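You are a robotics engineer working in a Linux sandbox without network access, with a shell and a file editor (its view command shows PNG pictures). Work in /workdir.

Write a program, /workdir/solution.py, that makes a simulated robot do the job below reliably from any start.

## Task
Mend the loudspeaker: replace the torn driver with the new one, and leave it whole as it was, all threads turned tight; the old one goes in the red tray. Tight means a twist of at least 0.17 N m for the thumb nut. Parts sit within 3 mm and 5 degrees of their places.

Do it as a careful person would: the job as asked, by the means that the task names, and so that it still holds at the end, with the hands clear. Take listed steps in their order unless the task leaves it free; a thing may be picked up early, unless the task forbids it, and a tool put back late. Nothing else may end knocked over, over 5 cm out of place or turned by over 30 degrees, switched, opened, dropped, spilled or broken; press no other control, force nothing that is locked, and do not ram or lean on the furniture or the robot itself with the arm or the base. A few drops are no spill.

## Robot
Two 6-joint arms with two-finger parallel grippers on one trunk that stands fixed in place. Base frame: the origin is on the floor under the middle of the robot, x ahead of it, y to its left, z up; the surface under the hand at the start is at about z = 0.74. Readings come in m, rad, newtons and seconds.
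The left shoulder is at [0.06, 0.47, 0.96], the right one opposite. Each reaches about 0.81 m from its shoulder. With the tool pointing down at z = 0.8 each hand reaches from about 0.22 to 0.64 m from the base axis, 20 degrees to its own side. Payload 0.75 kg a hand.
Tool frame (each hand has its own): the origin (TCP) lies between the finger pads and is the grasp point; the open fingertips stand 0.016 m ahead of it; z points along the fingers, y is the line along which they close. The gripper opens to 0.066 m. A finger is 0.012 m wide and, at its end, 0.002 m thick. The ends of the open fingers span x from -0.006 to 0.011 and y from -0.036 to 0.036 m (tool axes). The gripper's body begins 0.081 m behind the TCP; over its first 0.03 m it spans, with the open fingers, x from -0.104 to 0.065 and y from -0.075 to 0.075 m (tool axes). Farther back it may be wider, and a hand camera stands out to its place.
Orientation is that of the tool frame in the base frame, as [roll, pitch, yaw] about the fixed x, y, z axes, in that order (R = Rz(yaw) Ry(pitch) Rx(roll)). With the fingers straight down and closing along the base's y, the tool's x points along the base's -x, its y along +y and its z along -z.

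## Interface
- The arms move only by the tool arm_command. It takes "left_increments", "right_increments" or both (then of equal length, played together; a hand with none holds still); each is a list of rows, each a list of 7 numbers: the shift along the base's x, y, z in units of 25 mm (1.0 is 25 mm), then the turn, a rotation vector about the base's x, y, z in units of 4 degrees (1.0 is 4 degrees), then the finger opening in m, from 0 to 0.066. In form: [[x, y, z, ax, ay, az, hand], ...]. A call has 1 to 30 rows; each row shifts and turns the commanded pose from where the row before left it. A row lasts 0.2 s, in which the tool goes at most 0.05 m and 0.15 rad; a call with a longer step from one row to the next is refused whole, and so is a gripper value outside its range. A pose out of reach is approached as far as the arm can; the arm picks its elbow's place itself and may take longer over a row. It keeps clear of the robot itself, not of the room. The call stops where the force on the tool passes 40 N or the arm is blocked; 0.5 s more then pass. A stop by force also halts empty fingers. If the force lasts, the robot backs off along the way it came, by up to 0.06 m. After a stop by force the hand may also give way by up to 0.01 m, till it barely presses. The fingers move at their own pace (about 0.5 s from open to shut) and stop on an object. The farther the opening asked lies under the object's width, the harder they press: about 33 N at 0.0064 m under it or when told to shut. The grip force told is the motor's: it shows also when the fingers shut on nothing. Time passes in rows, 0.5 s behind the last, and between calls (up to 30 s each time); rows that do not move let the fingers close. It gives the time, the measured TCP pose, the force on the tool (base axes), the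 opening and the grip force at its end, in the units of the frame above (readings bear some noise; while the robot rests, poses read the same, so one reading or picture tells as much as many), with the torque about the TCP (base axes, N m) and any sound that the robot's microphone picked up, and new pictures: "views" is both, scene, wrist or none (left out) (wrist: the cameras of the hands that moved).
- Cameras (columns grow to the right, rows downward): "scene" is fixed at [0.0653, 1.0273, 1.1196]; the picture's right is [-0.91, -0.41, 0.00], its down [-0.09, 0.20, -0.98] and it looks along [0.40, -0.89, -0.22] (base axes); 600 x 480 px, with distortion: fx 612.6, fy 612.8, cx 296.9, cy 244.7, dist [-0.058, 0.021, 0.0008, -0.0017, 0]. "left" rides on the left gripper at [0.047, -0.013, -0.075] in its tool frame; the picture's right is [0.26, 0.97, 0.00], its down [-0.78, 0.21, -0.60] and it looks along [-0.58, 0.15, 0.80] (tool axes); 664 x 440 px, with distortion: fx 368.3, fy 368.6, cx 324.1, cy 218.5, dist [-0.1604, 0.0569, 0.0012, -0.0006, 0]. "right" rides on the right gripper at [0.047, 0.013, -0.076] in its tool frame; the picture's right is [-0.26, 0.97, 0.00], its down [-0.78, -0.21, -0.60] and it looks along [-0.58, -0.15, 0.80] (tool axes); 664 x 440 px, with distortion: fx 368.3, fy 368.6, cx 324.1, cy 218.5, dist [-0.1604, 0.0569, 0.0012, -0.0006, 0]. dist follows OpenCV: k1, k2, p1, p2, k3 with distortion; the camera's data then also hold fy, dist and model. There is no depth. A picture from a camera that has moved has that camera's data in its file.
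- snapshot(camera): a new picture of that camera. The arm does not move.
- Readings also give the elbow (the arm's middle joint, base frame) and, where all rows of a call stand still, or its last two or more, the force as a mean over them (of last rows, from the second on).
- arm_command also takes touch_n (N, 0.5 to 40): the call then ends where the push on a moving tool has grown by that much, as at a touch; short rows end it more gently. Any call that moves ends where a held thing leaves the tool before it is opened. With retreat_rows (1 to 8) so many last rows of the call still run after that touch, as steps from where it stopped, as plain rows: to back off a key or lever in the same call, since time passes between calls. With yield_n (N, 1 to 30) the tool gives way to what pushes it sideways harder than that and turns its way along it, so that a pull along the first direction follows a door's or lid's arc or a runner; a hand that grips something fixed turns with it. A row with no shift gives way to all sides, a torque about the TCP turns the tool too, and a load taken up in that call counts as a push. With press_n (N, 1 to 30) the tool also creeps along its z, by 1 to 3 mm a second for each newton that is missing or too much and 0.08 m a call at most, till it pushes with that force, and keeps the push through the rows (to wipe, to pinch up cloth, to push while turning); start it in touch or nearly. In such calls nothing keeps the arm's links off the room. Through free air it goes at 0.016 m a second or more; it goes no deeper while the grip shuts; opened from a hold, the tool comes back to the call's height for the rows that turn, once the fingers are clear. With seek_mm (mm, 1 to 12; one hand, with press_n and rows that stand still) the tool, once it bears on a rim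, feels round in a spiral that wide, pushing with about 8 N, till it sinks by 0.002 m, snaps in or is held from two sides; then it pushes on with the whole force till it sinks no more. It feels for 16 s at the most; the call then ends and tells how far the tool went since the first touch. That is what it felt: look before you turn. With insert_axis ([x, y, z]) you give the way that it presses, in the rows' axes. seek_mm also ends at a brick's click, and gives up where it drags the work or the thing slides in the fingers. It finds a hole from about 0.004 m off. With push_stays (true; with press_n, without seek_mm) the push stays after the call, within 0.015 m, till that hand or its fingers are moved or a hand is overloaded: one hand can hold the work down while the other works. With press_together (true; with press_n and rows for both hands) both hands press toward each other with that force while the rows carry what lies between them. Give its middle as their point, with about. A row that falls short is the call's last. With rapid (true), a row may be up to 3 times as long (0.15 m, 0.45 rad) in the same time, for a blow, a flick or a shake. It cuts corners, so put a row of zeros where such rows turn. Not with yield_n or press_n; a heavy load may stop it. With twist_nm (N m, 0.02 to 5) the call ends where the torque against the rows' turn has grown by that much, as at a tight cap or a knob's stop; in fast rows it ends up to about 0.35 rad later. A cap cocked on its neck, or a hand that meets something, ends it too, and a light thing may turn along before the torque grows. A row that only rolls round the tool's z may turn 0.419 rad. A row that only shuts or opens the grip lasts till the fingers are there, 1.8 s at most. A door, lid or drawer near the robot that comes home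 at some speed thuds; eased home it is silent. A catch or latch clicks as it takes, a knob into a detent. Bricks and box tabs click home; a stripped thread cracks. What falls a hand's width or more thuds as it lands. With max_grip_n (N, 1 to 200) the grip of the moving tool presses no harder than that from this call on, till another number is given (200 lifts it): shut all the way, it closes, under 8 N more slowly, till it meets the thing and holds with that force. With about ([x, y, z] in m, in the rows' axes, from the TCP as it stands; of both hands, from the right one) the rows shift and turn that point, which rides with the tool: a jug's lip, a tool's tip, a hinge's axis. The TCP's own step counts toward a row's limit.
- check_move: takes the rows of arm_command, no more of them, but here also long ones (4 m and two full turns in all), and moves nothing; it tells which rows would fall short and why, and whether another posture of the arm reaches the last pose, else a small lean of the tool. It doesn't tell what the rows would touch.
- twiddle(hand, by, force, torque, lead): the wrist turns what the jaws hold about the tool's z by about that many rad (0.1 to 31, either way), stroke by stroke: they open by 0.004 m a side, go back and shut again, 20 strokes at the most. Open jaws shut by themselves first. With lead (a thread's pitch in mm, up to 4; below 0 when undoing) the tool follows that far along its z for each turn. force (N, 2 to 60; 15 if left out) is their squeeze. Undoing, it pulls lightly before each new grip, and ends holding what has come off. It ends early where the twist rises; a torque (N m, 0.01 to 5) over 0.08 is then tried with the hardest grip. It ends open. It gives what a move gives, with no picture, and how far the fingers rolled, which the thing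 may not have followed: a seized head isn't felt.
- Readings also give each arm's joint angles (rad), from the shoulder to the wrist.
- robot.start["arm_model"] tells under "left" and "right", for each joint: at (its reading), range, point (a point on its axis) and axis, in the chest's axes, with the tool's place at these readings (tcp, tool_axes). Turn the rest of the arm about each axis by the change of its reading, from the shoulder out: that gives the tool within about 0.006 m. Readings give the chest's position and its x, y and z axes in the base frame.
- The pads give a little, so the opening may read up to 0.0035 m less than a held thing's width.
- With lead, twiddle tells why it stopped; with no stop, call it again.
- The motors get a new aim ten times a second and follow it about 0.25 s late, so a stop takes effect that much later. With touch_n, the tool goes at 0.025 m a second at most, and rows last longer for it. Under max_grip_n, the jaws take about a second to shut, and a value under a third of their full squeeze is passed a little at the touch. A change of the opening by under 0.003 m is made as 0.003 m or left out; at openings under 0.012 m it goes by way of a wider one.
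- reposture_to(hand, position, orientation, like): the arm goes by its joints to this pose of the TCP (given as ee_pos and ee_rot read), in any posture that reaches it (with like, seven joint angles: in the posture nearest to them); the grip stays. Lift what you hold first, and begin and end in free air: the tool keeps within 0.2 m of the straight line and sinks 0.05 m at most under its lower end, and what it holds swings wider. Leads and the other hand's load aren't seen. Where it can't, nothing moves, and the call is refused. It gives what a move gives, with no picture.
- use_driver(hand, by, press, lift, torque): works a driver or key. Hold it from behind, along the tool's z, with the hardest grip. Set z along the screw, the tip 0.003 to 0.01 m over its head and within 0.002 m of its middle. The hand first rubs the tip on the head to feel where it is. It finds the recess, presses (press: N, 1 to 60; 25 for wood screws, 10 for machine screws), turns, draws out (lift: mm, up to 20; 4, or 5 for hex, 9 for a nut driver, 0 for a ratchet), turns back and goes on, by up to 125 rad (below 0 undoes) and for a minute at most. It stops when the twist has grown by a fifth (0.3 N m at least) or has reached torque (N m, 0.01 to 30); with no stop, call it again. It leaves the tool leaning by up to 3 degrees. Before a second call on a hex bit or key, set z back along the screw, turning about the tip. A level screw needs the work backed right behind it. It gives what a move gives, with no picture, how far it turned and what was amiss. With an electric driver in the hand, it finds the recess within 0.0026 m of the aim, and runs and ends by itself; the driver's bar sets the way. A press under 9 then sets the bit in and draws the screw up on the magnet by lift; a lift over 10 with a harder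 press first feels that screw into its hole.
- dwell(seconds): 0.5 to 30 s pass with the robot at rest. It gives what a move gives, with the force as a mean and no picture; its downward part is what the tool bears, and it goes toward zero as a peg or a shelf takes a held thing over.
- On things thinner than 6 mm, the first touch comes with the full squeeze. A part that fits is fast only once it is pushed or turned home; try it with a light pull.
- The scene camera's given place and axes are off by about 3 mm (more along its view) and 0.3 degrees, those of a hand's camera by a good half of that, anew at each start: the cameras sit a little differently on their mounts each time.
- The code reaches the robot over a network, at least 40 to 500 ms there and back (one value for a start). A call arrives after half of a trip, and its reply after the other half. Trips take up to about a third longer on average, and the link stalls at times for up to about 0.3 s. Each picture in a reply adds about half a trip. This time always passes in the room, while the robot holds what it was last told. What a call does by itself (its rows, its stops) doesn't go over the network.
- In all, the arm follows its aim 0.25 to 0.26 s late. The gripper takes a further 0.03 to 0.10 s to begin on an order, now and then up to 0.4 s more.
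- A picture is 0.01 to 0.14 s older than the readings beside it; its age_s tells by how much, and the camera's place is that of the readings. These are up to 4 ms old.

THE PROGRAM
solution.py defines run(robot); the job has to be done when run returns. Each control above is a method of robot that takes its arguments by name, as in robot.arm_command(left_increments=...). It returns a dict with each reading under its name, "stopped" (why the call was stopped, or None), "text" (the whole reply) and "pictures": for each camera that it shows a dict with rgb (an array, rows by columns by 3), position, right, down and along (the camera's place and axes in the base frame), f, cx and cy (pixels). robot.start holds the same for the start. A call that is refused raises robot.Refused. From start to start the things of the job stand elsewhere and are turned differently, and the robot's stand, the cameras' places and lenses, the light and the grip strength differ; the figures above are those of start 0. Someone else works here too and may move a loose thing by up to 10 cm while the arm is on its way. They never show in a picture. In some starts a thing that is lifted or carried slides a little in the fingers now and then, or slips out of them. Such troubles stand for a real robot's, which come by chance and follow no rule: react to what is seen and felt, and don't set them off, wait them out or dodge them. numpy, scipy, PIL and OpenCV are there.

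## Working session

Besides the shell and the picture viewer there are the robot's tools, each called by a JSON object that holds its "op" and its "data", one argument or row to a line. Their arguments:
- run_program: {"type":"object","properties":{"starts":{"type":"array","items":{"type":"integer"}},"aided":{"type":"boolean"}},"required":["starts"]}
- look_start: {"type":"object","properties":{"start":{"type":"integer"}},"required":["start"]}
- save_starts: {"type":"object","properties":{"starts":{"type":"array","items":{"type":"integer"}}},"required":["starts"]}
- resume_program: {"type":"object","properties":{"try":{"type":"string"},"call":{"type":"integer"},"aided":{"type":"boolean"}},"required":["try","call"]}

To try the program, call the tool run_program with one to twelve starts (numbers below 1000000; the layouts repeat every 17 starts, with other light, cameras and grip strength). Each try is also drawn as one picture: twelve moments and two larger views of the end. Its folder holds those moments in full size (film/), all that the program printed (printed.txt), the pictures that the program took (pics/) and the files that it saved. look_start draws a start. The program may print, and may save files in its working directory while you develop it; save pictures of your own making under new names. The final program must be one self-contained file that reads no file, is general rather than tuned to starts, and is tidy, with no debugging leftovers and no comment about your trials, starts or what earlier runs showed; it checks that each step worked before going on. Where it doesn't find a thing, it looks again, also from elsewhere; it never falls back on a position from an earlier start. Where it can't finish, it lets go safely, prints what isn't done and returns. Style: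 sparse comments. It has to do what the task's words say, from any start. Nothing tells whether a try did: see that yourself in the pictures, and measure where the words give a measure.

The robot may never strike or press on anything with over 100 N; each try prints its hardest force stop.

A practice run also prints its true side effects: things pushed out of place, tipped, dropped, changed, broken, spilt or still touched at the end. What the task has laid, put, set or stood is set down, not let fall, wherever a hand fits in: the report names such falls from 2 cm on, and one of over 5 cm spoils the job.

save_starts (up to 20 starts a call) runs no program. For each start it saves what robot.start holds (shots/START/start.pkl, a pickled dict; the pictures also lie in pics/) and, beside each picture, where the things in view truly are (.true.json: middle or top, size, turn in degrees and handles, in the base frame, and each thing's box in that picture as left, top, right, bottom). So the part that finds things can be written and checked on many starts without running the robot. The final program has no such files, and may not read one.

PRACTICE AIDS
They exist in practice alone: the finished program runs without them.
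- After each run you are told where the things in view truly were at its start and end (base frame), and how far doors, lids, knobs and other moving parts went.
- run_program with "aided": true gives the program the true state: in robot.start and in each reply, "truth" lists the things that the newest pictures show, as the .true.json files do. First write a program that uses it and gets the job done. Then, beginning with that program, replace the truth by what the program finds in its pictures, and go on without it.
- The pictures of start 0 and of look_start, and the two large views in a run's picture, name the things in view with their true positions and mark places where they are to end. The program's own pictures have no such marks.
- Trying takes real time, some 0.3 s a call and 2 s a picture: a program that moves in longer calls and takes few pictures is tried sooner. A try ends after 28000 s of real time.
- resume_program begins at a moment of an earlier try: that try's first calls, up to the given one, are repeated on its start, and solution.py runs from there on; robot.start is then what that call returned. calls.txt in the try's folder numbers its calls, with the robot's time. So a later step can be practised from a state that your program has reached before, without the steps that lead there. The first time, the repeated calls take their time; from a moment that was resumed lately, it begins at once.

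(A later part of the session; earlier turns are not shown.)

```bash
cd /workdir && cat src/a_geom.py src/b_shapes.py src/c_vision.py
```

```text
from contextlib import suppress

import cv2
import numpy as np
from scipy.spatial import ConvexHull
from scipy.spatial.transform import Rotation

MM = 0.001
DEG = np.pi / 180
X, Y, Z = np.eye(3)


# ---------------------------------------------------------------- rigid poses

def turn(vector):
    return cv2.Rodrigues(np.asarray(vector, float))[0]


def turn_of(matrix):
    return Rotation.from_matrix(matrix[:3, :3]).as_rotvec()


def pose(place=(0, 0, 0), axes=None):
    result = np.eye(4)
    result[:3, 3] = place
    if axes is not None:
        result[:3, :3] = axes
    return result


def inv(p):
    return pose(-p[:3, :3].T @ p[:3, 3], p[:3, :3].T)


def nudge(six):
    return pose(six[3:], turn(six[:3]))


def six_of(p):
    return np.r_[turn_of(p), p[:3, 3]]


def apply(p, points):
    return points @ p[:3, :3].T + p[:3, 3]


def shifted(p, by):
    return pose(p[:3, 3] + by, p[:3, :3])


def yaw_of(p):
    return np.arctan2(p[1, 0] - p[0, 1], p[0, 0] + p[1, 1])


def tilt_of(p):
    return np.arccos(np.clip(p[2, 2], -1, 1))


def level(place, yaw=0.0):
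    return pose(place, turn(Z * yaw))


def wrap(angle, period=2 * np.pi):
    return (angle + period / 2) % period - period / 2


def unit(v):
    return v / np.maximum(np.linalg.norm(v, axis=-1, keepdims=True), 1e-12)


def cross_matrix(v):
    return np.array([[0, -v[2], v[1]], [v[2], 0, -v[0]], [-v[1], v[0], 0]])


def adjoint(p):
    axes = p[:3, :3]
    return np.block([[axes, np.zeros((3, 3))], [cross_matrix(p[:3, 3]) @ axes, axes]])


def spread(tilt, yaw, side, height):
    """Covariance of a pose in its own frame, from degrees and millimetres."""
    return np.diag(np.r_[np.array([tilt, tilt, yaw]) * DEG, np.array([side, side, height]) * MM] ** 2)


# ---------------------------------------------------------------- the parts' shapes (given in mm)

def scatter(count):
    return (np.arange(count) * 0.6180339887 + 0.31) % 1


class Shape:
    """Upright boxes and cylinders that hide things, and the edges that show in a picture."""

    STEP = 0.4

    def __init__(self, size):
        self.size = size * MM
        self.solids, self.walls, self.curves = [], [], []

    def curve(self, points, tangents, weight):
        self.curves.append(np.c_[points * MM, tangents, scatter(len(points)), np.full(len(points), weight)])

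    def line(self, a, b, weight=1.0):
        a, b = np.array(a, float), np.array(b, float)
        length = np.linalg.norm(b - a)
        at = np.arange(0.5, length - 0.5, self.STEP)[:, None]
        self.curve(a + at * (b - a) / length, np.tile((b - a) / length, (len(at), 1)), weight)

    def circle(self, x, y, z, radius, weight=1.0):
        a = np.linspace(0, 2 * np.pi, int(2 * np.pi * radius / self.STEP), endpoint=False)
        c, s = np.cos(a), np.sin(a)
        self.curve(np.c_[x + radius * c, y + radius * s, z + 0 * a], np.c_[-s, c, 0 * a], weight)

    def rectangle(self, x0, x1, y0, y1, z, weight=1.0):
        corners = [(x0, y0, z), (x1, y0, z), (x1, y1, z), (x0, y1, z)]
        for i in range(4):
            self.line(corners[i - 1], corners[i], weight)

    def box(self, x0, x1, y0, y1, z0, z1, hole=None, weight=1.0):
        self.solids.append((np.array([x0, x1, y0, y1]) * MM, z0 * MM, z1 * MM, hole and np.array(hole) * MM))
        if weight:
            self.rectangle(x0, x1, y0, y1, z0, weight)
            self.rectangle(x0, x1, y0, y1, z1, weight)
            for x, y in (x0, y0), (x1, y0), (x1, y1), (x0, y1):
                self.line((x, y, z0), (x, y, z1), weight)
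            if hole:
                self.circle(*hole[:2], z0, hole[2], weight)
                self.circle(*hole[:2], z1, hole[2], weight)

    def tube(self, x, y, inner, outer, z0, z1, weight=1.0, ends=(True, True)):
        hole = np.array([x, y, inner]) * MM if inner else None
        self.solids.append((np.array([x, y, outer]) * MM, z0 * MM, z1 * MM, hole))
        if weight:
            self.walls.append((x * MM, y * MM, outer * MM, np.arange(z0 + 0.5, z1 - 0.5, self.STEP) * MM, weight))
            for z, shown in zip((z0, z1), ends):
                for radius in inner, outer:
                    if radius and shown:
                        self.circle(x, y, z, radius, weight)

    def merge(self):
        """Drops the edges that lie where two solids join."""
        edges = np.vstack(self.curves)
        x, y, z = edges[:, :3].T
        gap = 0.05 * MM
        for base, z0, z1, hole in self.solids:
            inside = (z > z0 - gap) & (z < z1 + gap)
            if len(base) == 3:
                inside &= np.hypot(x - base[0], y - base[1]) < base[2] - gap
            else:
                inside &= (x > base[0] + gap) & (x < base[1] - gap) & (y > base[2] + gap) & (y < base[3] - gap)
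            if hole is not None:
                inside &= np.hypot(x - hole[0], y - hole[1]) > hole[2] + gap
            edges[inside, 7] = 0
        self.curves = [edges[edges[:, 7] > 0]]

    def edges(self, eye):
        """Rows of point, tangent, rank and weight, with the outlines of the cylinders as seen from eye."""
        if len(self.curves) > 1:
            self.curves = [np.vstack(self.curves)]
        rows = list(self.curves)
        for x, y, radius, heights, weight in self.walls:
            away = np.hypot(eye[0] - x, eye[1] - y)
            if away > 1.2 * radius:
                for side in -1, 1:
                    a = np.arctan2(eye[1] - y, eye[0] - x) + side * np.arccos(radius / away)
                    row = np.tile([x + radius * np.cos(a), y + radius * np.sin(a), 0, 0, 0, 1, 0, weight],
                                  (len(heights), 1))
                    row[:, 2], row[:, 6] = heights, scatter(len(heights))
                    rows.append(row)
        return np.vstack(rows)

    def hides(self, eye, points):
        ray = points - eye
        ray[np.abs(ray) < 1e-9] = 1e-9
        length = np.linalg.norm(ray, axis=1)
        flat = ray[:, 0] ** 2 + ray[:, 1] ** 2

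        def slab(axis, low, high):
            a, b = (low - eye[axis]) / ray[:, axis], (high - eye[axis]) / ray[:, axis]
            return np.minimum(a, b), np.maximum(a, b)

        def disc(x, y, radius):
            middle = ((x - eye[0]) * ray[:, 0] + (y - eye[1]) * ray[:, 1]) / flat
            half = np.sqrt(np.maximum(middle ** 2 - ((x - eye[0]) ** 2 + (y - eye[1]) ** 2 - radius ** 2) / flat, 0))
            return middle - half, middle + half

        def both(a, b):
            return np.maximum(a[0], b[0]), np.minimum(a[1], b[1])

        hidden = np.zeros(len(points), bool)
        for base, z0, z1, hole in self.solids:
            span = disc(*base) if len(base) == 3 else both(slab(0, *base[:2]), slab(1, *base[2:]))
            span = both(both(span, slab(2, z0, z1)), (0, 1))
            through = span[1] - span[0]
            if hole is not None:
                free = both(span, disc(*hole))
                through -= np.maximum(free[1] - free[0], 0)
            hidden |= through * length > 0.1 * MM
        return hidden

    def gap(self, points):
        """About how far the nearest of the points is from the solids."""
        x, y, z = points[np.linalg.norm(points[:, :2], axis=1) < self.size + 0.02].T
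        least = 0.02
        for base, z0, z1, hole in self.solids:
            if len(base) == 3:
                away = np.hypot(x - base[0], y - base[1]) - base[2]
            else:
                away = np.max([base[0] - x, x - base[1], base[2] - y, y - base[3]], axis=0)
            if hole is not None:
                away = np.maximum(away, hole[2] - np.hypot(x - hole[0], y - hole[1]))
            least = np.max([away, z0 - z, z - z1], axis=0).min(initial=least)
        return least


STUD_Y, STUD_TOP = 67, 43.5
CABINET_HEIGHT, CABINET_HALF = 110, 85 * MM
DRIVER_FOOT = 48


def cabinet_shape():
    """Origin in the middle of the baffle, the studs along y, the label toward -x."""
    s = Shape(130)
    s.box(-85, 85, -85, 85, -CABINET_HEIGHT, 0, hole=(0, 0, 47), weight=0)
    s.rectangle(-85, 85, -85, 85, 0)
    s.rectangle(-85, 85, -85, 85, -8.5, 0.3)
    s.rectangle(-85, 85, -85, 85, -CABINET_HEIGHT, 0.3)
    s.rectangle(-78.8, -67.5, -25.5, 25.5, 0.4)
    for a in -1, 1:
        s.tube(0, a * STUD_Y, 0, 3, 0, 42.5, ends=(True, False))
        s.circle(0, a * STUD_Y, 43.8, 2)
        for b in -1, 1:
            s.circle(77 * a, 77 * b, 0.3, 1.8)
            s.line((85 * a, 85 * b, 0), (85 * a, 85 * b, -CABINET_HEIGHT), 0.5)
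    return s


def driver_shape():
    """Origin in the middle of the flange's underside, the ears along y."""
    s = Shape(80)
    s.tube(0, 0, 38, 56, 0.5, 4)
    s.box(-11, 11, 50, 77.3, 0.5, 4, hole=(0, STUD_Y, 4))
    s.box(-11, 11, -77.3, -50, 0.5, 4, hole=(0, -STUD_Y, 4))
    s.merge()
    s.circle(0, 0, 4.2, 45)
    s.tube(0, 0, 0, 10.1, -16, 12, ends=(False, True))
    s.tube(0, 0, 0, 6, 12, 17, weight=0)
    s.circle(0, 0, 20.5, 3)
    return s


def guard_shape():
    """Origin in the middle of the ring's underside, the ears along y."""
    s = Shape(80)
    s.tube(0, 0, 50, 56, 0.5, 5)
    s.box(-11, 11, 53, 77.3, 0.5, 5, hole=(0, STUD_Y, 4))
    s.box(-11, 11, -77.3, -53, 0.5, 5, hole=(0, -STUD_Y, 4))
    s.merge()
    for x, half in (-28, 41), (0, 50), (28, 41):
        s.box(x - 1.5, x + 1.5, -half, half, 1, 4.5)
    s.box(-6, 6, -15, 15, 4, 17.6, weight=0)
    s.rectangle(-6, 6, -15, 15, 17.6)
    return s


def sleeve_shape():
    s = Shape(25)
    s.tube(0, 0, 3.5, 7.55, 0, 22)
    return s


def nut_shape():
    s = Shape(20)
    s.tube(0, 0, 3.3, 12.4, 13.5, 14, ends=(False, True))
    s.tube(0, 0, 3.3, 12.8, 4.7, 13.5, ends=(True, False))
    s.tube(0, 0, 3.3, 7, 0, 4.7, weight=0)
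    return s


TRAY_SIZE, TRAY_FLOOR = np.array([200, 170]) * MM, 5 * MM


def tray_shape():
    s = Shape(130)
    for x0, x1, y0, y1 in (-100, 100, -85, -78), (-100, 100, 78, 85), (-100, -93, -85, 85), (93, 100, -85, 85):
        s.box(x0, x1, y0, y1, 0, 28, weight=0)
    s.rectangle(-100, 100, -85, 85, 28)
    s.rectangle(-100, 100, -85, 85, 0)
    s.rectangle(-93, 93, -78, 78, 28, 0.3)
    s.rectangle(-93, 93, -78, 78, 5, 0.5)
    return s


FINGERTIP = 16 * MM
FINGER_HULLS = [
    [(8.3, 0, 16), (8.3, 1.7, 16), (-1, 0, 16), (20.7, 29.5, -46), (20.7, 0, -46), (-30, 7.8, -62), (0, 30, -62)],
    [(26.5, 3.5, -46), (26.5, 23, -46), (27.5, 3.5, -54), (27.5, 23, -54), (15, 3.5, -64), (15, 23, -64)],
]


def fingers_shape(opening):
    """The fingers' outlines, in the tool's frame."""
    s = Shape(60)
    half = opening / MM / 2
    for side in -1, 1:
        s.line((8.5, side * (half + 2.1), 15), (15.9, side * (half + 18.7), -22))
        s.line((7.8, side * half, 16), (-0.5, side * half, 16), 3.0)
        s.line((-1.7, side * (half + 0.2), 14), (-19.5, side * (half + 5), -34))
    return s


def finger_corners(opening):
    return [(np.array(hull) * MM + Y * opening / 2) * [1, side, 1] for hull in FINGER_HULLS for side in (1, -1)]


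def finger_points(opening):
    """For each convex piece of the fingers, points that fill it."""
    return [np.unique(np.linspace(corners[:, None], corners[None], 14).reshape(-1, 3).round(5), axis=0)
            for corners in finger_corners(opening)]


def hand_points(opening):
    body = np.mgrid[-104:66:6.5, -75:76:6, -111:-80:30].reshape(3, -1).T
    camera = np.mgrid[30:66:5, -35:36:5, -68:-67].reshape(3, -1).T
    return np.vstack(finger_points(opening) + [body * MM, camera * MM])


# ---------------------------------------------------------------- pictures and fitting shapes to them

CELL = 5 * MM
MAP = np.mgrid[0.15:0.9:CELL, -0.85:0.85:CELL, 0:1].transpose(1, 2, 3, 0)[:, :, 0]


class Picture:
    """A camera's picture, with its lens and the edges in it."""

    def __init__(self, data):
        self.rgb = np.ascontiguousarray(data["rgb"])
        self.height, self.width = self.rgb.shape[:2]
        self.focal = np.array([data["f"], data.get("fy", data["f"])])
        self.centre = np.array([data["cx"], data["cy"]])
        self.dist = np.array(data.get("dist", np.zeros(5)), float)
        axes = Rotation.from_matrix(np.c_[data["right"], data["down"], data["along"]]).as_matrix()
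        self.told = pose(data["position"], axes)
        self.soft = cv2.GaussianBlur(self.rgb.astype(np.float32), (0, 0), 0.6) + 25
        self.covered = np.zeros((self.height, self.width), np.uint8)
        self.maps, self.mount, self.fingers, self.camera = {}, None, [], self.told

    def project(self, points):
        x, y = (points[:, :2] / np.maximum(points[:, 2:], 1e-3)).T.clip(-1.6, 1.6)
        k1, k2, p1, p2, k3 = self.dist
        r2 = x * x + y * y
        radial = 1 + r2 * (k1 + r2 * (k2 + r2 * k3))
        bent = np.c_[x * radial + 2 * p1 * x * y + p2 * (r2 + 2 * x * x),
                     y * radial + p1 * (r2 + 2 * y * y) + 2 * p2 * x * y]
        return bent * self.focal + self.centre

    def slopes(self, points):
        """How the pixels move with the points: an array of n by 2 by 3."""
        pixels = self.project(points)
        return np.stack([self.project(points + 1e-5 * axis) - pixels for axis in np.eye(3)], 2) / 1e-5

    def rays(self, pixels):
        pixels = np.array(pixels, float).reshape(-1, 2)
        points = np.c_[(pixels - self.centre) / self.focal, np.ones(len(pixels))]
        for _ in range(12):
            points[:, :2] += (pixels - self.project(points)) / self.focal
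        return points

    def cover(self, mount, opening):
        """Marks where the fingers stand in the picture."""
        self.mount = mount
        for points in finger_points(opening):
            seen = apply(inv(mount), points)
            seen = seen[np.abs(seen[:, :2]).max(1) < 1.55 * seen[:, 2]]
            if len(seen) > 2:
                cv2.fillConvexPoly(self.covered, cv2.convexHull(self.project(seen).astype(np.int32)), 1)
        self.covered = cv2.dilate(self.covered, np.ones((7, 7), np.uint8))
        self.fingers = [ConvexHull(apply(inv(mount), piece)).equations for piece in finger_corners(opening + 2 * MM)]

    def shows(self, points, margin=4):
        u, v = self.project(points).T
        inside = (u > margin) & (u < self.width - 1 - margin) & (v > margin) & (v < self.height - 1 - margin)
        inside &= points[:, 2] > 0.03
        clear = self.covered[(v * inside).astype(int), (u * inside).astype(int)] == 0
        if self.fingers:
            between = inside & ~clear & (apply(self.mount, points)[:, 2] < FINGERTIP)
            for planes in self.fingers:
                rate = points[between] @ planes[:, :3].T + 1e-12
                at = -planes[:, 3] / rate
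                between[between] = np.where(rate < 0, at, 0).max(1) > np.where(rate > 0, at, 1).min(1)
            clear |= between
        return inside & clear

    def sample(self, image, pixels):
        grid = pixels.astype(np.float32).reshape(len(pixels), -1, 2)
        found = cv2.remap(image, grid[..., 0], grid[..., 1], cv2.INTER_LINEAR, borderMode=cv2.BORDER_REPLICATE)
        return found.reshape(pixels.shape[:-1] + image.shape[2:])

    def unrolled(self, image, height):
        """An image of this picture's size as a map of the level plane at that height, and where that is seen."""
        points = apply(inv(self.camera), MAP.reshape(-1, 3) + Z * height)
        return (self.sample(image, self.project(points).reshape(*MAP.shape[:2], 2)),
                self.shows(points).reshape(MAP.shape[:2]))

    def edge_map(self, blur):
        """For eight directions, how near each pixel is to an edge across that direction."""
        if blur not in self.maps:
            smooth = cv2.GaussianBlur(np.log(self.soft), (0, 0), 1.0)
            gx, gy = (cv2.Sobel(smooth, cv2.CV_32F, i, 1 - i, scale=1 / 8) for i in (1, 0))
            xx, yy, xy = (gx * gx).mean(2), (gy * gy).mean(2), (gx * gy).mean(2)
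            angle = np.arctan2(2 * xy, xx - yy) / 2
            size = np.sqrt(np.hypot(xx - yy, 2 * xy))
            size = np.maximum(size - 1.5 * np.median(size), 0)
            size = size / (size + 0.04) * (self.covered == 0)
            layers = []
            for k in range(8):
                layer = (size * np.exp(-(wrap(angle - k * np.pi / 8, np.pi) / 0.3) ** 2)).astype(np.float32)
                layer = cv2.dilate(layer, np.ones((2 * int(blur / 2) + 1,) * 2, np.uint8))
                layers.append(cv2.GaussianBlur(layer, (0, 0), blur / 2))
            self.maps[blur] = np.array(layers)
        return self.maps[blur]

    def crossings(self, pixels, normals, reach):
        """Offsets along the normals at which edges cross, and their strengths from 0 to 1."""
        at = np.arange(-reach - 1.0, reach + 1.01, 0.5)
        across = normals[:, ::-1] * [1, -1]
        line = pixels[:, None] + at[None, :, None] * normals[:, None]
        profile = sum(self.sample(self.soft, line + k * across[:, None]) for k in (-1.2, 0, 1.2)) / 3
        slope = np.sqrt(((profile[:, 2:] - profile[:, :-2]) ** 2).mean(2))
        before, here, after = slope[:, :-2], slope[:, 1:-1], slope[:, 2:]
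        peak = (here > before) & (here >= after)
        offsets = at[2:-2] + 0.25 * (before - after) / np.minimum(before - 2 * here + after, -1e-9) * peak
        clear = np.maximum(here / profile[:, 2:-2].mean(2) - 0.012, 0) * peak
        return offsets, clear / (clear + 0.04)


class Outline:
    """The visible edge points of a shape in a picture, and the picture's edges near them."""

    def __init__(self, picture, shape, in_camera, others, spacing=3.0):
        self.picture = picture
        eye = inv(in_camera)[:3, 3]
        rows = shape.edges(eye)
        points = apply(in_camera, rows[:, :3])
        pixels = picture.project(points)
        ahead = picture.project(points + rows[:, 3:6] @ in_camera[:3, :3].T * shape.STEP * MM)
        keep = rows[:, 6] * spacing < np.linalg.norm(ahead - pixels, axis=1)
        keep[keep] = picture.shows(points[keep])
        for other, where in [(shape, in_camera)] + others:
            local = inv(where)
            keep[keep] = ~other.hides(local[:3, 3], apply(local, points[keep]))
        self.points, self.weights, self.pixels = rows[keep, :3], rows[keep, 7], pixels[keep]
        self.normals = unit(ahead - pixels)[keep, ::-1] * [1, -1]
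        self.layers = np.round(np.arctan2(*self.normals.T[::-1]) * 8 / np.pi).astype(int) % 8
        self.offsets = self.strengths = None

    def slopes(self, in_camera):
        """How the pixels move with a nudge of the shape in its own frame."""
        moves = self.picture.slopes(apply(in_camera, self.points)) @ in_camera[:3, :3]
        return np.concatenate([np.cross(self.points[:, None], moves), moves], 2)

    def search(self, reach):
        self.offsets, self.strengths = self.picture.crossings(self.pixels, self.normals, reach)

    def misses(self, in_camera, width):
        """For each point the way to its best edge, and how well that edge agrees, from 0 to 1."""
        moved = ((self.picture.project(apply(in_camera, self.points)) - self.pixels) * self.normals).sum(1)
        miss = self.offsets - moved[:, None]
        agree = self.strengths * np.exp(-0.5 * (miss / width) ** 2)
        best = np.arange(len(miss)), agree.argmax(1)
        return miss[best], agree[best]


def sweep(picture, shape, middle, reach, yaws, things, count):
    """Slides a shape about the level plane through a pose; gives the poses at which its edges fit best."""
    back = inv(picture.camera)
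    others = [(other, back @ where) for other, where in things]
    step = 3.5 * np.linalg.norm(apply(back, middle[:3, 3])) / picture.focal[0]
    offsets = np.mgrid[-6:7, -6:7, 0:1].reshape(3, -1).T * step
    cells = int(round(reach / (13 * step)))
    layers = picture.edge_map(4)
    layers = layers - 0.7 * layers.mean(0)
    found = []
    for cell in np.mgrid[-cells:cells + 1, -cells:cells + 1, 0:1].reshape(3, -1).T * 13 * step:
        place = apply(back, middle[:3, 3] + cell)
        if place[2] < 0.05 or np.abs(place[:2]).max() > 1.1 * place[2] + shape.size:
            continue
        for yaw in yaws:
            where = pose(middle[:3, 3] + cell, turn(Z * yaw) @ middle[:3, :3])
            outline = Outline(picture, shape, back @ where, others, 6.0)
            if len(outline.points) > 7:
                points = apply(back @ where, outline.points) + (offsets @ back[:3, :3].T)[:, None]
                u, v = (picture.project(points.reshape(-1, 3)) + 0.5).astype(int).T.reshape(2, len(offsets), -1)
                inside = (u >= 0) & (u < picture.width) & (v >= 0) & (v < picture.height)
                scores = (layers[outline.layers, v * inside, u * inside] * inside) @ outline.weights
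                scores /= outline.weights.sum() + 0.3 * shape.size / step + 4
                found.append((scores.max(), shifted(where, offsets[scores.argmax()])))
    best = []
    for _, where in sorted(found, key=lambda f: -f[0]):
        if len(best) < count and all(np.linalg.norm((where - b)[:3, 3]) > 0.3 * shape.size for b in best):
            best.append(where)
    return best


def redness(pictures, height):
    """A map with 1 where the pictures show red, -1 where they show something else, 0 where it is dark or unseen."""
    total = np.zeros(MAP.shape[:2])
    for picture in pictures:
        colours, shown = picture.unrolled(np.log(picture.soft), height)
        total += shown * np.where(colours @ [1, -2, 1] > 0.3, 1, -1 * (colours.max(2) > np.log(120)))
    return total.clip(-1, 1).astype(np.float32)


def match_rectangle(signs, size):
    """For each yaw and cell of a map of signs, how well a rectangle of that size fits there."""
    yaws = np.arange(0, 180, 6) * DEG
    grid = np.mgrid[-34:35, -34:35, 0:1].transpose(1, 2, 3, 0)[:, :, 0] * CELL
    scores = []
    for yaw in yaws:
        beyond = (np.abs(grid @ turn(Z * yaw))[..., :2] - np.array(size) / 2).max(2)
        stencil = np.where(beyond < 0, 1.0, -1.0 * (beyond < 0.025)) / (beyond < 0).sum()
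        scores.append(cv2.filter2D(signs, -1, stencil, borderType=cv2.BORDER_CONSTANT))
    return yaws, np.array(scores)


def free_room(pictures, height, row):
    """A map of the distance to anything but bare table. Most of the cells that row marks are table."""
    bare = np.zeros(MAP.shape[:2], np.uint8)
    for picture in pictures:
        smooth = cv2.GaussianBlur(np.log(picture.soft), (0, 0), 1.8)
        slope = np.hypot(*(cv2.Sobel(smooth, cv2.CV_32F, i, 1 - i, scale=1 / 8) for i in (1, 0))).max(2)
        values, shown = picture.unrolled(np.dstack([smooth, cv2.dilate(slope, np.ones((3, 3), np.uint8))]), height)
        plain = shown & (values[..., 3] < 0.035)
        if (plain & row).sum() > 50:
            off = values[..., :3] - np.median(values[plain & row, :3], axis=0)
            bare |= plain & (np.abs(off.mean(2)) < 0.22) & (np.ptp(off, axis=2) < 0.14)
    return cv2.distanceTransform(cv2.medianBlur(bare, 3), cv2.DIST_L2, 5) * CELL


class Fit:
    """Poses of cameras and things, fitted together to the edges in pictures and to what was known before."""

    EDGE_SIGMA = 1.5

    def __init__(self):
        self.poses, self.shapes, self.links, self.views = {}, {}, [], []
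        self.covariance = None
        self.support = {}

    def add(self, name, where, covariance=None, shape=None, on=None):
        self.poses[name] = where if on is None else self.poses[on] @ where
        if shape is not None:
            self.shapes[name] = shape
        if covariance is not None:
            self.link(on, name, where, covariance)

    def link(self, on, name, where, covariance):
        self.links.append((on, name, inv(where), np.linalg.inv(covariance)))

    def view(self, picture, camera, names):
        self.views.append((picture, camera, list(names)))

    def between(self, a, b):
        return inv(self.poses[a]) @ self.poses[b]

    def columns(self, name):
        at = 6 * list(self.poses).index(name)
        return slice(at, at + 6)

    def relative_slopes(self, a, b):
        slopes = np.zeros((6, 6 * len(self.poses)))
        slopes[:, self.columns(b)] = np.eye(6)
        if a is not None:
            slopes[:, self.columns(a)] = -adjoint(self.between(b, a))
        return slopes

    def doubt(self, a, b):
        slopes = self.relative_slopes(a, b)
        return slopes @ self.covariance @ slopes.T

    def outlines(self, spacing=3.0):
        found = []
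        for picture, camera, names in self.views:
            placed = {name: (shape, self.between(camera, name)) for name, shape in self.shapes.items()}
            for name in names:
                outline = Outline(picture, *placed[name], [v for k, v in placed.items() if k != name], spacing)
                if len(outline.points) > 2:
                    found.append((camera, name, outline))
        return found

    def priors(self):
        size = 6 * len(self.poses)
        matrix, vector, cost = np.eye(size) * 1e-3, np.zeros(size), 0.0
        for on, name, back, information in self.links:
            miss = six_of(back @ (self.poses[name] if on is None else self.between(on, name)))
            slopes = self.relative_slopes(on, name)
            matrix += slopes.T @ information @ slopes
            vector -= slopes.T @ information @ miss
            cost += miss @ information @ miss
        return matrix, vector, cost

    def step(self, change):
        self.poses = {name: p @ nudge(change[self.columns(name)]) for name, p in self.poses.items()}

    def refine(self, widths=(3.0, 1.5, 1.0)):
        """Returns the total agreement of the edges, less the strain on the links."""
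        outlines = []
        for width in widths:
            outlines = self.outlines()
            for _, _, outline in outlines:
                outline.search(np.ceil(2.5 * width + 1))
            for _ in range(4):
                matrix, vector, _ = self.priors()
                for camera, name, outline in outlines:
                    in_camera = self.between(camera, name)
                    miss, agree = outline.misses(in_camera, width)
                    weights = agree * outline.weights / (self.EDGE_SIGMA * max(width, 1)) ** 2
                    own = np.einsum("ni,nij->nj", outline.normals, outline.slopes(in_camera))
                    slopes = self.relative_slopes(camera, name)
                    matrix += slopes.T @ (own.T * weights) @ own @ slopes
                    vector += slopes.T @ (own.T @ (weights * miss))
                self.covariance = np.linalg.inv(matrix)
                self.step(self.covariance @ vector)
        self.support = {name: np.zeros(2) for name in self.shapes}
        for camera, name, outline in outlines:
            agree = outline.misses(self.between(camera, name), widths[-1])[1]
            self.support[name] += [agree @ outline.weights, outline.weights.sum()]
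        return sum(s[0] for s in self.support.values()) - self.priors()[2]

    def share(self, name):
        found, sought = self.support[name]
        return found / max(sought, 1e-9)

    def guesses(self, count, rng):
        """Tries many poses that the links allow against blurred edge maps; returns the most promising."""
        matrix, vector, _ = self.priors()
        root = np.linalg.cholesky(np.linalg.inv(matrix))
        self.step(np.linalg.solve(matrix, vector))
        outlines = self.outlines(spacing=8.0)
        if not outlines:
            return [np.zeros(len(root))]
        moves = [o.slopes(self.between(c, n)) @ self.relative_slopes(c, n) @ root for c, n, o in outlines]
        stacked = np.concatenate(moves).reshape(-1, len(root))
        power, ways = np.linalg.eigh(stacked.T @ stacked / len(stacked) * 2)
        ways, reach = ways[:, power > 0.3], np.sqrt(power[power > 0.3])
        if not len(reach) or reach.max() < 2.5:
            return [np.zeros(len(root))]
        moves = [(m @ ways).astype(np.float32) for m in moves]

        def scores(tries, blur):
            total = -0.25 * (tries ** 2).sum(1)
            for (_, _, outline), move in zip(outlines, moves):
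                picture = outline.picture
                at = (outline.pixels[:, :, None] + 0.5).astype(np.float32) + move @ tries.T.astype(np.float32)
                u = at[:, 0].clip(0, picture.width - 1).astype(int)
                v = at[:, 1].clip(0, picture.height - 1).astype(int)
                total += outline.weights @ picture.edge_map(blur)[outline.layers[:, None], v, u]
            return total

        def distinct(tries, values, most, apart):
            chosen = []
            for t in tries[np.argsort(-values)[:400]]:
                if len(chosen) < most and all(np.linalg.norm((t - c) * reach) > apart for c in chosen):
                    chosen.append(t)
            return np.array(chosen)

        tries = np.vstack([np.zeros(len(reach)), rng.normal(size=(2500, len(reach))) * 1.2])
        seeds = distinct(tries, scores(tries, 8), 10, 7)
        for blur, stride in (8, 4), (8, 2.5), (4, 2), (4, 1.3), (2, 1), (2, 0.6):
            tries = seeds[:, None] + rng.normal(size=(len(seeds), 90, len(reach))) * np.minimum(stride / reach, 0.6)
            tries[:, 0] = seeds
            values = scores(tries.reshape(-1, len(reach)), blur).reshape(len(seeds), -1)
            seeds = tries[np.arange(len(seeds)), values.argmax(1)]
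        return [root @ ways @ t for t in distinct(seeds, values.max(1), count, 2.5)]

    def solve(self, count=3):
        results = []
        changes = self.guesses(count, np.random.default_rng(0))
        start = self.poses
        for change in changes:
            self.poses = start
            self.step(change)
            results.append((self.refine(), self.poses, self.covariance, self.support))
        score, self.poses, self.covariance, self.support = max(results, key=lambda r: r[0])
        return score
```

```bash
cd /workdir && cat src/d_arm.py
```

```text
# ---------------------------------------------------------------- the arms

JOINTS = [0, 1, 3, 4, 5, 6]
DOWN = np.diag([-1.0, 1.0, -1.0])
OPEN = 0.066
PAD = np.array([2.5, 0, 11]) * MM
EASY_LOAD, MOST_LOAD = 1.0, 1.11


class Trouble(Exception):
    pass


def pointing(heading, lean=0.0):
    """Tool axes: the camera looks toward heading and the fingers lean that way from straight down."""
    return turn(Z * heading) @ turn(-Y * lean) @ DOWN


def holding(point, axes, pad=PAD):
    return pose(point - axes @ pad, axes)


def heading_of(tool):
    return np.arctan2(-tool[0, 1], tool[1, 1])


class Chain:
    """The joints of one arm, counted the same way round for both."""

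    def __init__(self, model, chest):
        axes = unit(np.array(model["axis"])[JOINTS]) @ chest[:3, :3].T
        self.tool = chest @ pose(model["tcp"], Rotation.from_matrix(np.array(model["tool_axes"]).T).as_matrix())
        self.signs = np.sign([axes[0, 2], 1, 1, 1, 1, axes[5] @ self.tool[:3, 2]])
        self.zero = np.array(model["at"])[JOINTS] * self.signs
        self.axes = axes * self.signs[:, None]
        self.points = apply(chest, np.array(model["point"])[JOINTS])
        self.shoulder, elbow, wrist = self.points[[1, 2, 4]]
        self.upper, self.fore = np.linalg.norm(elbow - self.shoulder), np.linalg.norm(wrist - elbow)
        self.wrist_in_tool = apply(inv(self.tool), wrist)

    def frames(self, q):
        """The tool's pose, and each joint's axis and a point on it."""
        where, axes, points = np.eye(4), np.empty((6, 3)), np.empty((6, 3))
        for j in range(6):
            axes[j], points[j] = where[:3, :3] @ self.axes[j], apply(where, self.points[j])
            spin = turn(self.axes[j] * (q[j] - self.zero[j]))
            where = where @ pose(self.points[j] - spin @ self.points[j], spin)
        return where @ self.tool, axes, points

    def at(self, q):
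        return self.frames(q)[0]

    def jacobian(self, q):
        tool, axes, points = self.frames(q)
        return tool, np.r_[axes.T, np.cross(axes, tool[:3, 3] - points).T]

    def slack(self, tool):
        """How much farther the arm could stretch."""
        return self.upper + self.fore - np.linalg.norm(apply(tool, self.wrist_in_tool) - self.shoulder)

    def limbs(self, tool):
        """The level way toward the wrist, and where the elbow and the wrist are from the shoulder."""
        wrist = apply(tool, self.wrist_in_tool) - self.shoulder
        out, far = unit(wrist * [1, 1, 0]), np.linalg.norm(wrist)
        fold = np.arccos(min((self.upper ** 2 + far ** 2 - self.fore ** 2) / (2 * self.upper * far), 1))
        slope = np.arcsin(wrist[2] / far) + fold
        return out, self.upper * (out * np.cos(slope) + Z * np.sin(slope)), wrist

    def load(self, tool, laden):
        """The moment of the weights about the shoulder, in kg m."""
        out, elbow, wrist = self.limbs(tool)
        return out @ (0.92 * elbow + 0.95 * wrist + (0.23 + 0.33 * laden) * (tool[:3, 3] - self.shoulder))

    def bend(self, tool):
        """The angle between the forearm and the fingers. A straight wrist can't steer."""
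        _, elbow, wrist = self.limbs(tool)
        return np.arccos(np.clip(unit(wrist - elbow) @ tool[:3, 2], -1, 1))

    def azimuth(self, place):
        return np.arctan2(place[1] - self.shoulder[1], place[0] - self.shoulder[0])

    def distances(self, places):
        return np.linalg.norm((places - self.shoulder)[..., :2], axis=-1)

    def solve(self, target, q):
        q = np.array(q, float)
        for _ in range(50):
            tool, jacobian = self.jacobian(q)
            miss = np.r_[turn_of(target[:3, :3] @ tool[:3, :3].T), target[:3, 3] - tool[:3, 3]]
            change = np.linalg.solve(jacobian.T @ jacobian + 1e-5 * np.eye(6), jacobian.T @ miss)
            q += change * min(1, 0.4 / max(np.abs(change).max(), 1e-9))
            q[2] = max(q[2], 0.22)
            if np.abs(change).max() < 1e-5:
                break
        q[5] = wrap(q[5])
        return q


class Calibration:
    """A Kalman filter over where the cabinet stands and how the arms and their cameras differ from the readings."""

    OFFSET, SAG, MOUNT, LOCAL = slice(0, 6), slice(6, 12), slice(12, 18), slice(18, 24)
    CABINET = slice(48, 52)
    LOCAL_SIGMA = np.r_[np.full(3, 0.2 * DEG), np.full(3, 0.6 * MM)]

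    def __init__(self):
        arm = np.r_[np.array([0.6, 0.6, 0.8, 1.5, 1.5, 2.0]) * DEG, np.array([0, 1.5, 2, 3, 3, 0]) * DEG + 1e-6,
                    np.full(3, 0.25 * DEG), np.full(3, 2 * MM), self.LOCAL_SIGMA]
        self.state = np.zeros(52)
        self.covariance = np.diag(np.r_[arm, arm, np.ones(4)] ** 2)

    def cabinet(self, state=None):
        x, y, z, yaw = (self.state if state is None else state)[self.CABINET]
        return level((x, y, z), yaw)

    def set_cabinet(self, place, yaw):
        self.state[self.CABINET] = np.r_[place, yaw]
        self.covariance[self.CABINET] = self.covariance[:, self.CABINET] = 0
        self.loosen_cabinet(6 * MM, 1.5 * DEG, 2 * MM)

    def loosen_cabinet(self, side, yaw, height=0.0):
        self.covariance[self.CABINET, self.CABINET] += np.diag([side, side, height, yaw]) ** 2

    def drift(self, first, keep):
        at = np.arange(first, first + 24)[self.LOCAL]
        self.state[at] *= keep
        self.covariance[at] *= keep
        self.covariance[:, at] *= keep
        self.covariance[at, at] += (1 - keep ** 2) * self.LOCAL_SIGMA ** 2

    def expect(self, function):
        """The pose that a function of the state gives, its covariance, and its slopes."""
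        where = function(self.state)
        back = inv(where)
        slopes = np.array([six_of(back @ function(self.state + 1e-6 * e)) / 1e-6 for e in np.eye(52)]).T
        return where, slopes @ self.covariance @ slopes.T + spread(0.03, 0.03, 0.1, 0.1), slopes

    def learn(self, expected, found, doubt):
        where, covariance, slopes = expected
        gain = self.covariance @ slopes.T @ np.linalg.inv(covariance)
        self.state += gain @ six_of(inv(where) @ found)
        self.covariance -= gain @ (covariance - doubt) @ gain.T
        self.covariance = (self.covariance + self.covariance.T) / 2


class Arm:
    """Moves one hand to true poses, allowing for calibration and for the joints' sag and friction."""

    WINDUP = np.array([40, 40, 70, 40, 50, 40]) * 1e-3
    JUMP = np.array([1.2, 2.5, 4, 3, 3, 3]) * 1e-3

    def __init__(self, robot, side, calibration):
        self.robot, self.side, self.calibration = robot, side, calibration
        self.first = 0 if side == "left" else 24
        self.sign = 1 if side == "left" else -1
        start = robot.start
        chest = pose(start["chest position"], Rotation.from_matrix(np.array(start["chest axes"]).T).as_matrix())
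        self.chain = Chain(start["arm_model"][side], chest)
        self.q = None
        self.take(start)
        self.told_mount = inv(self.read) @ Picture(start["pictures"][side]).told
        self.opening, self.laden = OPEN, False
        self.lose_aim()

    def take(self, reply):
        self.reply = reply
        self.read = pose(reply[self.side + "_ee_pos"],
                         Rotation.from_euler("xyz", reply[self.side + "_ee_rot"]).as_matrix())
        self.width = reply[self.side + "_gripper_width"]
        self.squeeze = reply[self.side + "_grasp_force"]
        self.force = np.array(reply.get(self.side + "_mean force", reply[self.side + "_ft_force"]))
        self.torque = np.array(reply[self.side + "_ft_torque"])
        self.stopped = reply["stopped"] or ("out of reach" if "out of reach" in reply["text"] else None)
        q = np.array(reply[self.side + "_joint angles"])[JOINTS] * self.chain.signs
        q = self.chain.solve(self.read, q)
        if self.q is not None:
            self.calibration.drift(self.first, np.exp(-0.02 - np.abs(q - self.q) @ [8, 5, 3, 3, 3, 1.5]))
        self.q = q

    def lose_aim(self):
        """After a stop the commanded pose can only be guessed, till the next reposture."""
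        self.aim, self.aim_known = self.chain.at(self.q + self.band(self.q)[1]), False

    def own(self, state):
        return (self.calibration.state if state is None else state)[self.first:self.first + 24]

    def error(self, q, state=None):
        """The true tool pose in the frame of the pose that is read."""
        own = self.own(state)
        tool, axes, points = self.chain.frames(q)
        masses = np.array([tool[:3, 3], (points[2] + points[4]) / 2, points[4], *[(points[5] + tool[:3, 3]) / 2] * 3])
        levers = (np.cross(masses - points, -Z) * axes).sum(1) / [1, 0.3, 0.3, 0.3, 0.3, 1]
        bent = self.chain.at(q + own[Calibration.OFFSET] + own[Calibration.SAG] * levers)
        return inv(tool) @ bent @ nudge(own[Calibration.LOCAL])

    def tool(self, state=None):
        return self.read @ self.error(self.q, state)

    def mount(self, state=None):
        return self.told_mount @ nudge(self.own(state)[Calibration.MOUNT])

    def camera(self, state=None):
        return self.tool(state) @ self.mount(state)

    def plan(self, target):
        """The joint readings at which the tool is truly at the target."""
        q, reading = self.q, target
        if np.linalg.norm(six_of(inv(self.read) @ target)) > 0.5:
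            q = np.array([self.chain.azimuth(target[:3, 3]), 0.4, 1.4, 0, 1.3, 0])
        for _ in range(2):
            q = self.chain.solve(reading, q)
            reading = target @ inv(self.error(q))
        return self.chain.solve(reading, q)

    def reaches(self, target, slack=13 * MM):
        return self.chain.slack(target) > slack

    def within_reach(self, target, slack):
        """The target, drawn in toward the shoulder or pushed away from it where need be."""
        out = unit((target[:3, 3] - self.chain.shoulder) * [1, 1, 0])
        target = shifted(target, out * max(0.22 - (target[:3, 3] - self.chain.shoulder) @ out, 0))
        for _ in range(200):
            target = target if self.reaches(target, slack) else shifted(target, -2 * MM * out)
        return target

    def lean_for(self, place, point, slack):
        """The least lean at which a point of the tool gets to a place."""
        heading = self.chain.azimuth(place)
        return next((lean for lean in np.arange(50) * DEG
                     if self.reaches(holding(place, pointing(heading, lean), point), slack)), np.inf)

    def call(self, control, **arguments):
        try:
            self.take(getattr(self.robot, control)(**arguments))
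        except self.robot.Refused as refusal:
            raise Trouble(f"the {self.side} arm refused a move: {refusal}")
        if self.stopped:
            self.lose_aim()
            raise Trouble(f"the {self.side} arm fell short: {self.stopped}")

    def rows(self, aims, openings=None, **options):
        """Leads the commanded pose through the given poses."""
        openings = [self.opening] * len(aims) if openings is None else openings
        self.opening = openings[-1]
        steps = []
        for a, b, opening in zip([self.aim] + aims, aims, openings):
            shift, spin = b[:3, 3] - a[:3, 3], turn_of(b[:3, :3] @ a[:3, :3].T)
            roll = np.linalg.norm(np.cross(spin, a[:3, 2])) < 1e-5
            count = int(max(np.linalg.norm(shift) / 0.048, np.linalg.norm(spin) / (0.418 if roll else 0.145))) + 1
            steps += [[*shift / count / 0.025, *spin / count / (4 * DEG), opening]] * count
        for at in range(0, len(steps), 30):
            self.call("arm_command", **{self.side + "_increments": np.array(steps[at:at + 30]).tolist()},
                      views="none", **options)
        self.aim = aims[-1]

    def band(self, q):
        """The least and the greatest lead of the command over the joints at which friction holds them still."""
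        load = self.chain.load(self.chain.at(q), self.laden)
        rising = np.interp(load, [0.2, 0.9, 1.05, 1.14], [-14, -39, -51, -63])
        sinking = np.interp(load, [0.5, 0.9, 1.1], [-2, -7, -13])
        return np.array([[-2, rising, -15 - 6 * self.laden, -3, -3, -3],
                         [2, sinking, -2 - 6 * self.laden, 3, 3, 3]]) * 1e-3

    def eased(self, high=0.0):
        """The command under which the arm pushes least. A grip tends to lift the hand, so it errs downward."""
        least, most = self.band(self.q)
        share = np.clip(0.6 + 0.06 * high / MM, 0.45, 0.85)
        return self.chain.at(self.q + least + (most - least) * [0.5, share, 0.5, 0.5, 0.5, 0.5])

    def lead(self, q, least=0.004):
        """The joint angles to command, so that the joints come to rest at q."""
        change, (low, high) = q - self.q, self.band(q)
        lag = (self.chain.solve(self.aim, self.q) - self.q).clip(low - self.WINDUP, high + self.WINDUP)
        lag[1] = max(lag[1], low[1] - 0.008)
        wanted = np.where(change > 0, high, low)
        share = np.where((wanted - lag) * change > 0, np.abs(change) / least, np.abs(change) / 0.05 - 0.5)
        return q + lag + (wanted - lag) * share.clip(0, 1)

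    def reposture(self, target):
        """Goes by the joints, in free air."""
        q = self.lead(self.plan(target))
        aim = self.chain.at(q)
        self.call("reposture_to", hand=self.side, position=aim[:3, 3].tolist(),
                  like=np.insert(q * self.chain.signs, 2, 0).tolist(),
                  orientation=Rotation.from_matrix(aim[:3, :3]).as_euler("xyz").tolist())
        self.aim, self.aim_known = aim, True

    def regain_aim(self):
        if not self.aim_known:
            self.reposture(self.tool())

    def move(self, target, opening=None, pace=0.025, most_lead=np.inf):
        """One straight move. Its first row takes up the friction, so that all joints start together.

        A wide turn follows the joints. That tilts the hand on the way, so it is lifted by what a held part may dip.
        """
        if opening is not None:
            self.opening = opening
        q = self.plan(target)
        last = self.lead(q)
        first = self.q + last - q
        last[1] = max(last[1], self.q[1] - most_lead)
        start, end = self.chain.at(first), self.chain.at(last)
        shift, spin = end[:3, 3] - start[:3, 3], turn_of(inv(start) @ end)
        rolled = np.abs(last - first)[[0, 3, 5]].sum()
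        wide = rolled > 1.5
        heave = (first[1] - last[1]) * (self.chain.load(self.read, self.laden) > EASY_LOAD)
        count = int(max(np.linalg.norm(shift) / pace, (wide * rolled + np.linalg.norm(spin)) / 0.13, heave / 0.02)) + 1
        aims = []
        for t in np.linspace(0, 1, count + 1):
            straight = start[:3, :3] @ turn(t * spin)
            axes = self.chain.at(first + t * (last - first))[:3, :3] if wide else straight
            dip = 0.08 * np.linalg.norm((axes @ straight.T)[2, :2])
            aims.append(pose(start[:3, 3] + t * shift + Z * dip, axes))
        self.rows(aims + [end])

    def rolled(self, by, start):
        """Commanded poses that turn the wrist alone, clockwise from above."""
        return [start @ level((0, 0, 0), by * t) for t in np.linspace(0, 1, int(abs(by) / 0.417) + 2)[1:]]

    def miss(self, target, point=PAD):
        """How far a point of the tool is from where the target puts it, and the tool's turn from the target."""
        tool = self.tool()
        return apply(target, point) - apply(tool, point), turn_of(target[:3, :3] @ tool[:3, :3].T)

    def errors(self, target, point, limits):
        """The turn and the shift that are missing (outward, sideways, up) in units of the limits, and their slopes."""
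        ways = turn(Z * self.chain.azimuth(target[:3, 3])).T
        shift, spin = self.miss(target, point)
        tool, slopes = self.chain.jacobian(self.q)
        slopes[3:] -= cross_matrix(tool[:3, :3] @ point) @ slopes[:3]
        scale = np.kron(np.eye(2), ways) / (np.array(limits) * np.repeat([DEG, MM], 3))[:, None]
        return scale @ np.r_[spin, shift], scale @ slopes

    def correct(self, target, point, limits):
        """Moves only the joints that help, since every joint that is moved jumps a little."""
        error, slopes = self.errors(target, point, limits)
        weights = (slopes ** 2).sum(0)
        best = np.inf, None
        for used in np.array(list(np.ndindex((2,) * 6)))[1:]:
            free = slopes * used
            change = np.linalg.solve(free.T @ free + np.diag(0.01 * weights), free.T @ error)
            cost = ((error - slopes @ change) ** 2).sum() + weights @ (used * self.JUMP ** 2 + 0.01 * change ** 2)
            if change[1] >= 0 or self.chain.load(self.read, self.laden) < MOST_LOAD:
                best = min(best, (cost, change), key=lambda option: option[0])
        change = best[1] * min(1, 0.1 / np.abs(best[1]).max())
        if np.abs(change).max() > 5e-4:
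            self.rows([self.chain.at(self.lead(self.q + change, least=0.001))])

    def settle(self, target, point, limits, tries=5):
        """The limits are in degrees and millimetres."""
        for left in range(tries, -1, -1):
            error = self.errors(target, point, limits)[0]
            if max(np.hypot(*error[:2]), abs(error[2]), np.hypot(*error[3:5]), abs(error[5])) < 1:
                return True
            if left:
                self.correct(target, point, limits)
        return False

    def rise(self):
        """The joint change for each metre that the shoulder alone lifts the tool, and a steep way close to that."""
        way = self.chain.jacobian(self.q)[1][3:, 1]
        slant = way[:2] / way[2]
        return np.eye(6)[1] / way[2], np.r_[slant / max(np.linalg.norm(slant) / 0.25, 1), 1]

    def climb(self, target, point):
        """Goes up in steps: a loaded shoulder stalls if it is led too far, and the hand then drifts inward."""
        out, aside = turn(Z * self.chain.azimuth(target[:3, 3])) @ X, 0.5 * MM
        for _ in range(7):
            left = self.miss(target, point)[0][2]
            if left < 4 * MM:
                break
            step = shifted(target, -Z * (left - 16 * MM) * (left > 22 * MM))
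            self.move(shifted(step, out * aside), pace=0.008, most_lead=0.074)
            aside = np.clip(aside + 0.7 * self.miss(step, point)[0] @ out, -5 * MM, 5 * MM)

    def sink(self, target, point=PAD, short=1 * MM, limits=(2, 2, 2, 1.2, 1.2, 1.5)):
        """Goes down in steps till the point is that close above the target, or held up. No limits, no steering."""
        if -self.miss(target, point)[0][2] > 13 * MM + max(short, 0):
            self.move(shifted(target, self.rise()[1] * (7 * MM + max(short, 0))), pace=0.012)
        gaps = []
        while len(gaps) < 14:
            gaps.append(-self.miss(target, point)[0][2])
            if gaps[-1] < short:
                return True
            back = 2 if self.force[2] > 7 else 4
            if len(gaps) >= back and gaps[-back] - gaps[-1] < 0.4 * MM * back:
                break
            down, (joints, way) = np.clip(gaps[-1] - short, 2 * MM, 4 * MM), self.rise()
            if limits and np.abs(self.errors(shifted(target, way * gaps[-1]), point, limits)[0][2:]).max() > 1:
                self.correct(shifted(target, way * (gaps[-1] - down)), point, limits)
            else:
                self.rows([self.chain.at(self.lead(self.q - joints * down, least=0.001))])
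        return False

    def holds(self, part):
        return abs(self.width - part.width) < 4 * MM

    def grip(self, opening):
        self.rows([self.eased()] * 3, [self.opening, opening, opening])

    def picture(self, reply=None):
        picture = Picture((reply or self.robot.snapshot(camera=self.side))["pictures"][self.side])
        picture.cover(self.mount(), self.width)
        picture.camera = self.camera()
        return picture

    def calibrate_mount(self, reply):
        """Finds the camera's place on the hand from the fingers in its picture. Tells whether they were seen."""
        picture = Picture(reply["pictures"][self.side])
        expected = self.calibration.expect(lambda state: inv(self.mount(state)))
        fit = Fit()
        fit.add("camera", np.eye(4), spread(1e-3, 1e-3, 1e-3, 1e-3))
        fit.add("fingers", *expected[:2], fingers_shape(self.width), on="camera")
        fit.view(picture, "camera", ["fingers"])
        fit.solve()
        seen = fit.share("fingers") > 0.68
        if seen:
            self.calibration.learn(expected, fit.between("camera", "fingers"), fit.doubt("camera", "fingers"))
        return seen
```

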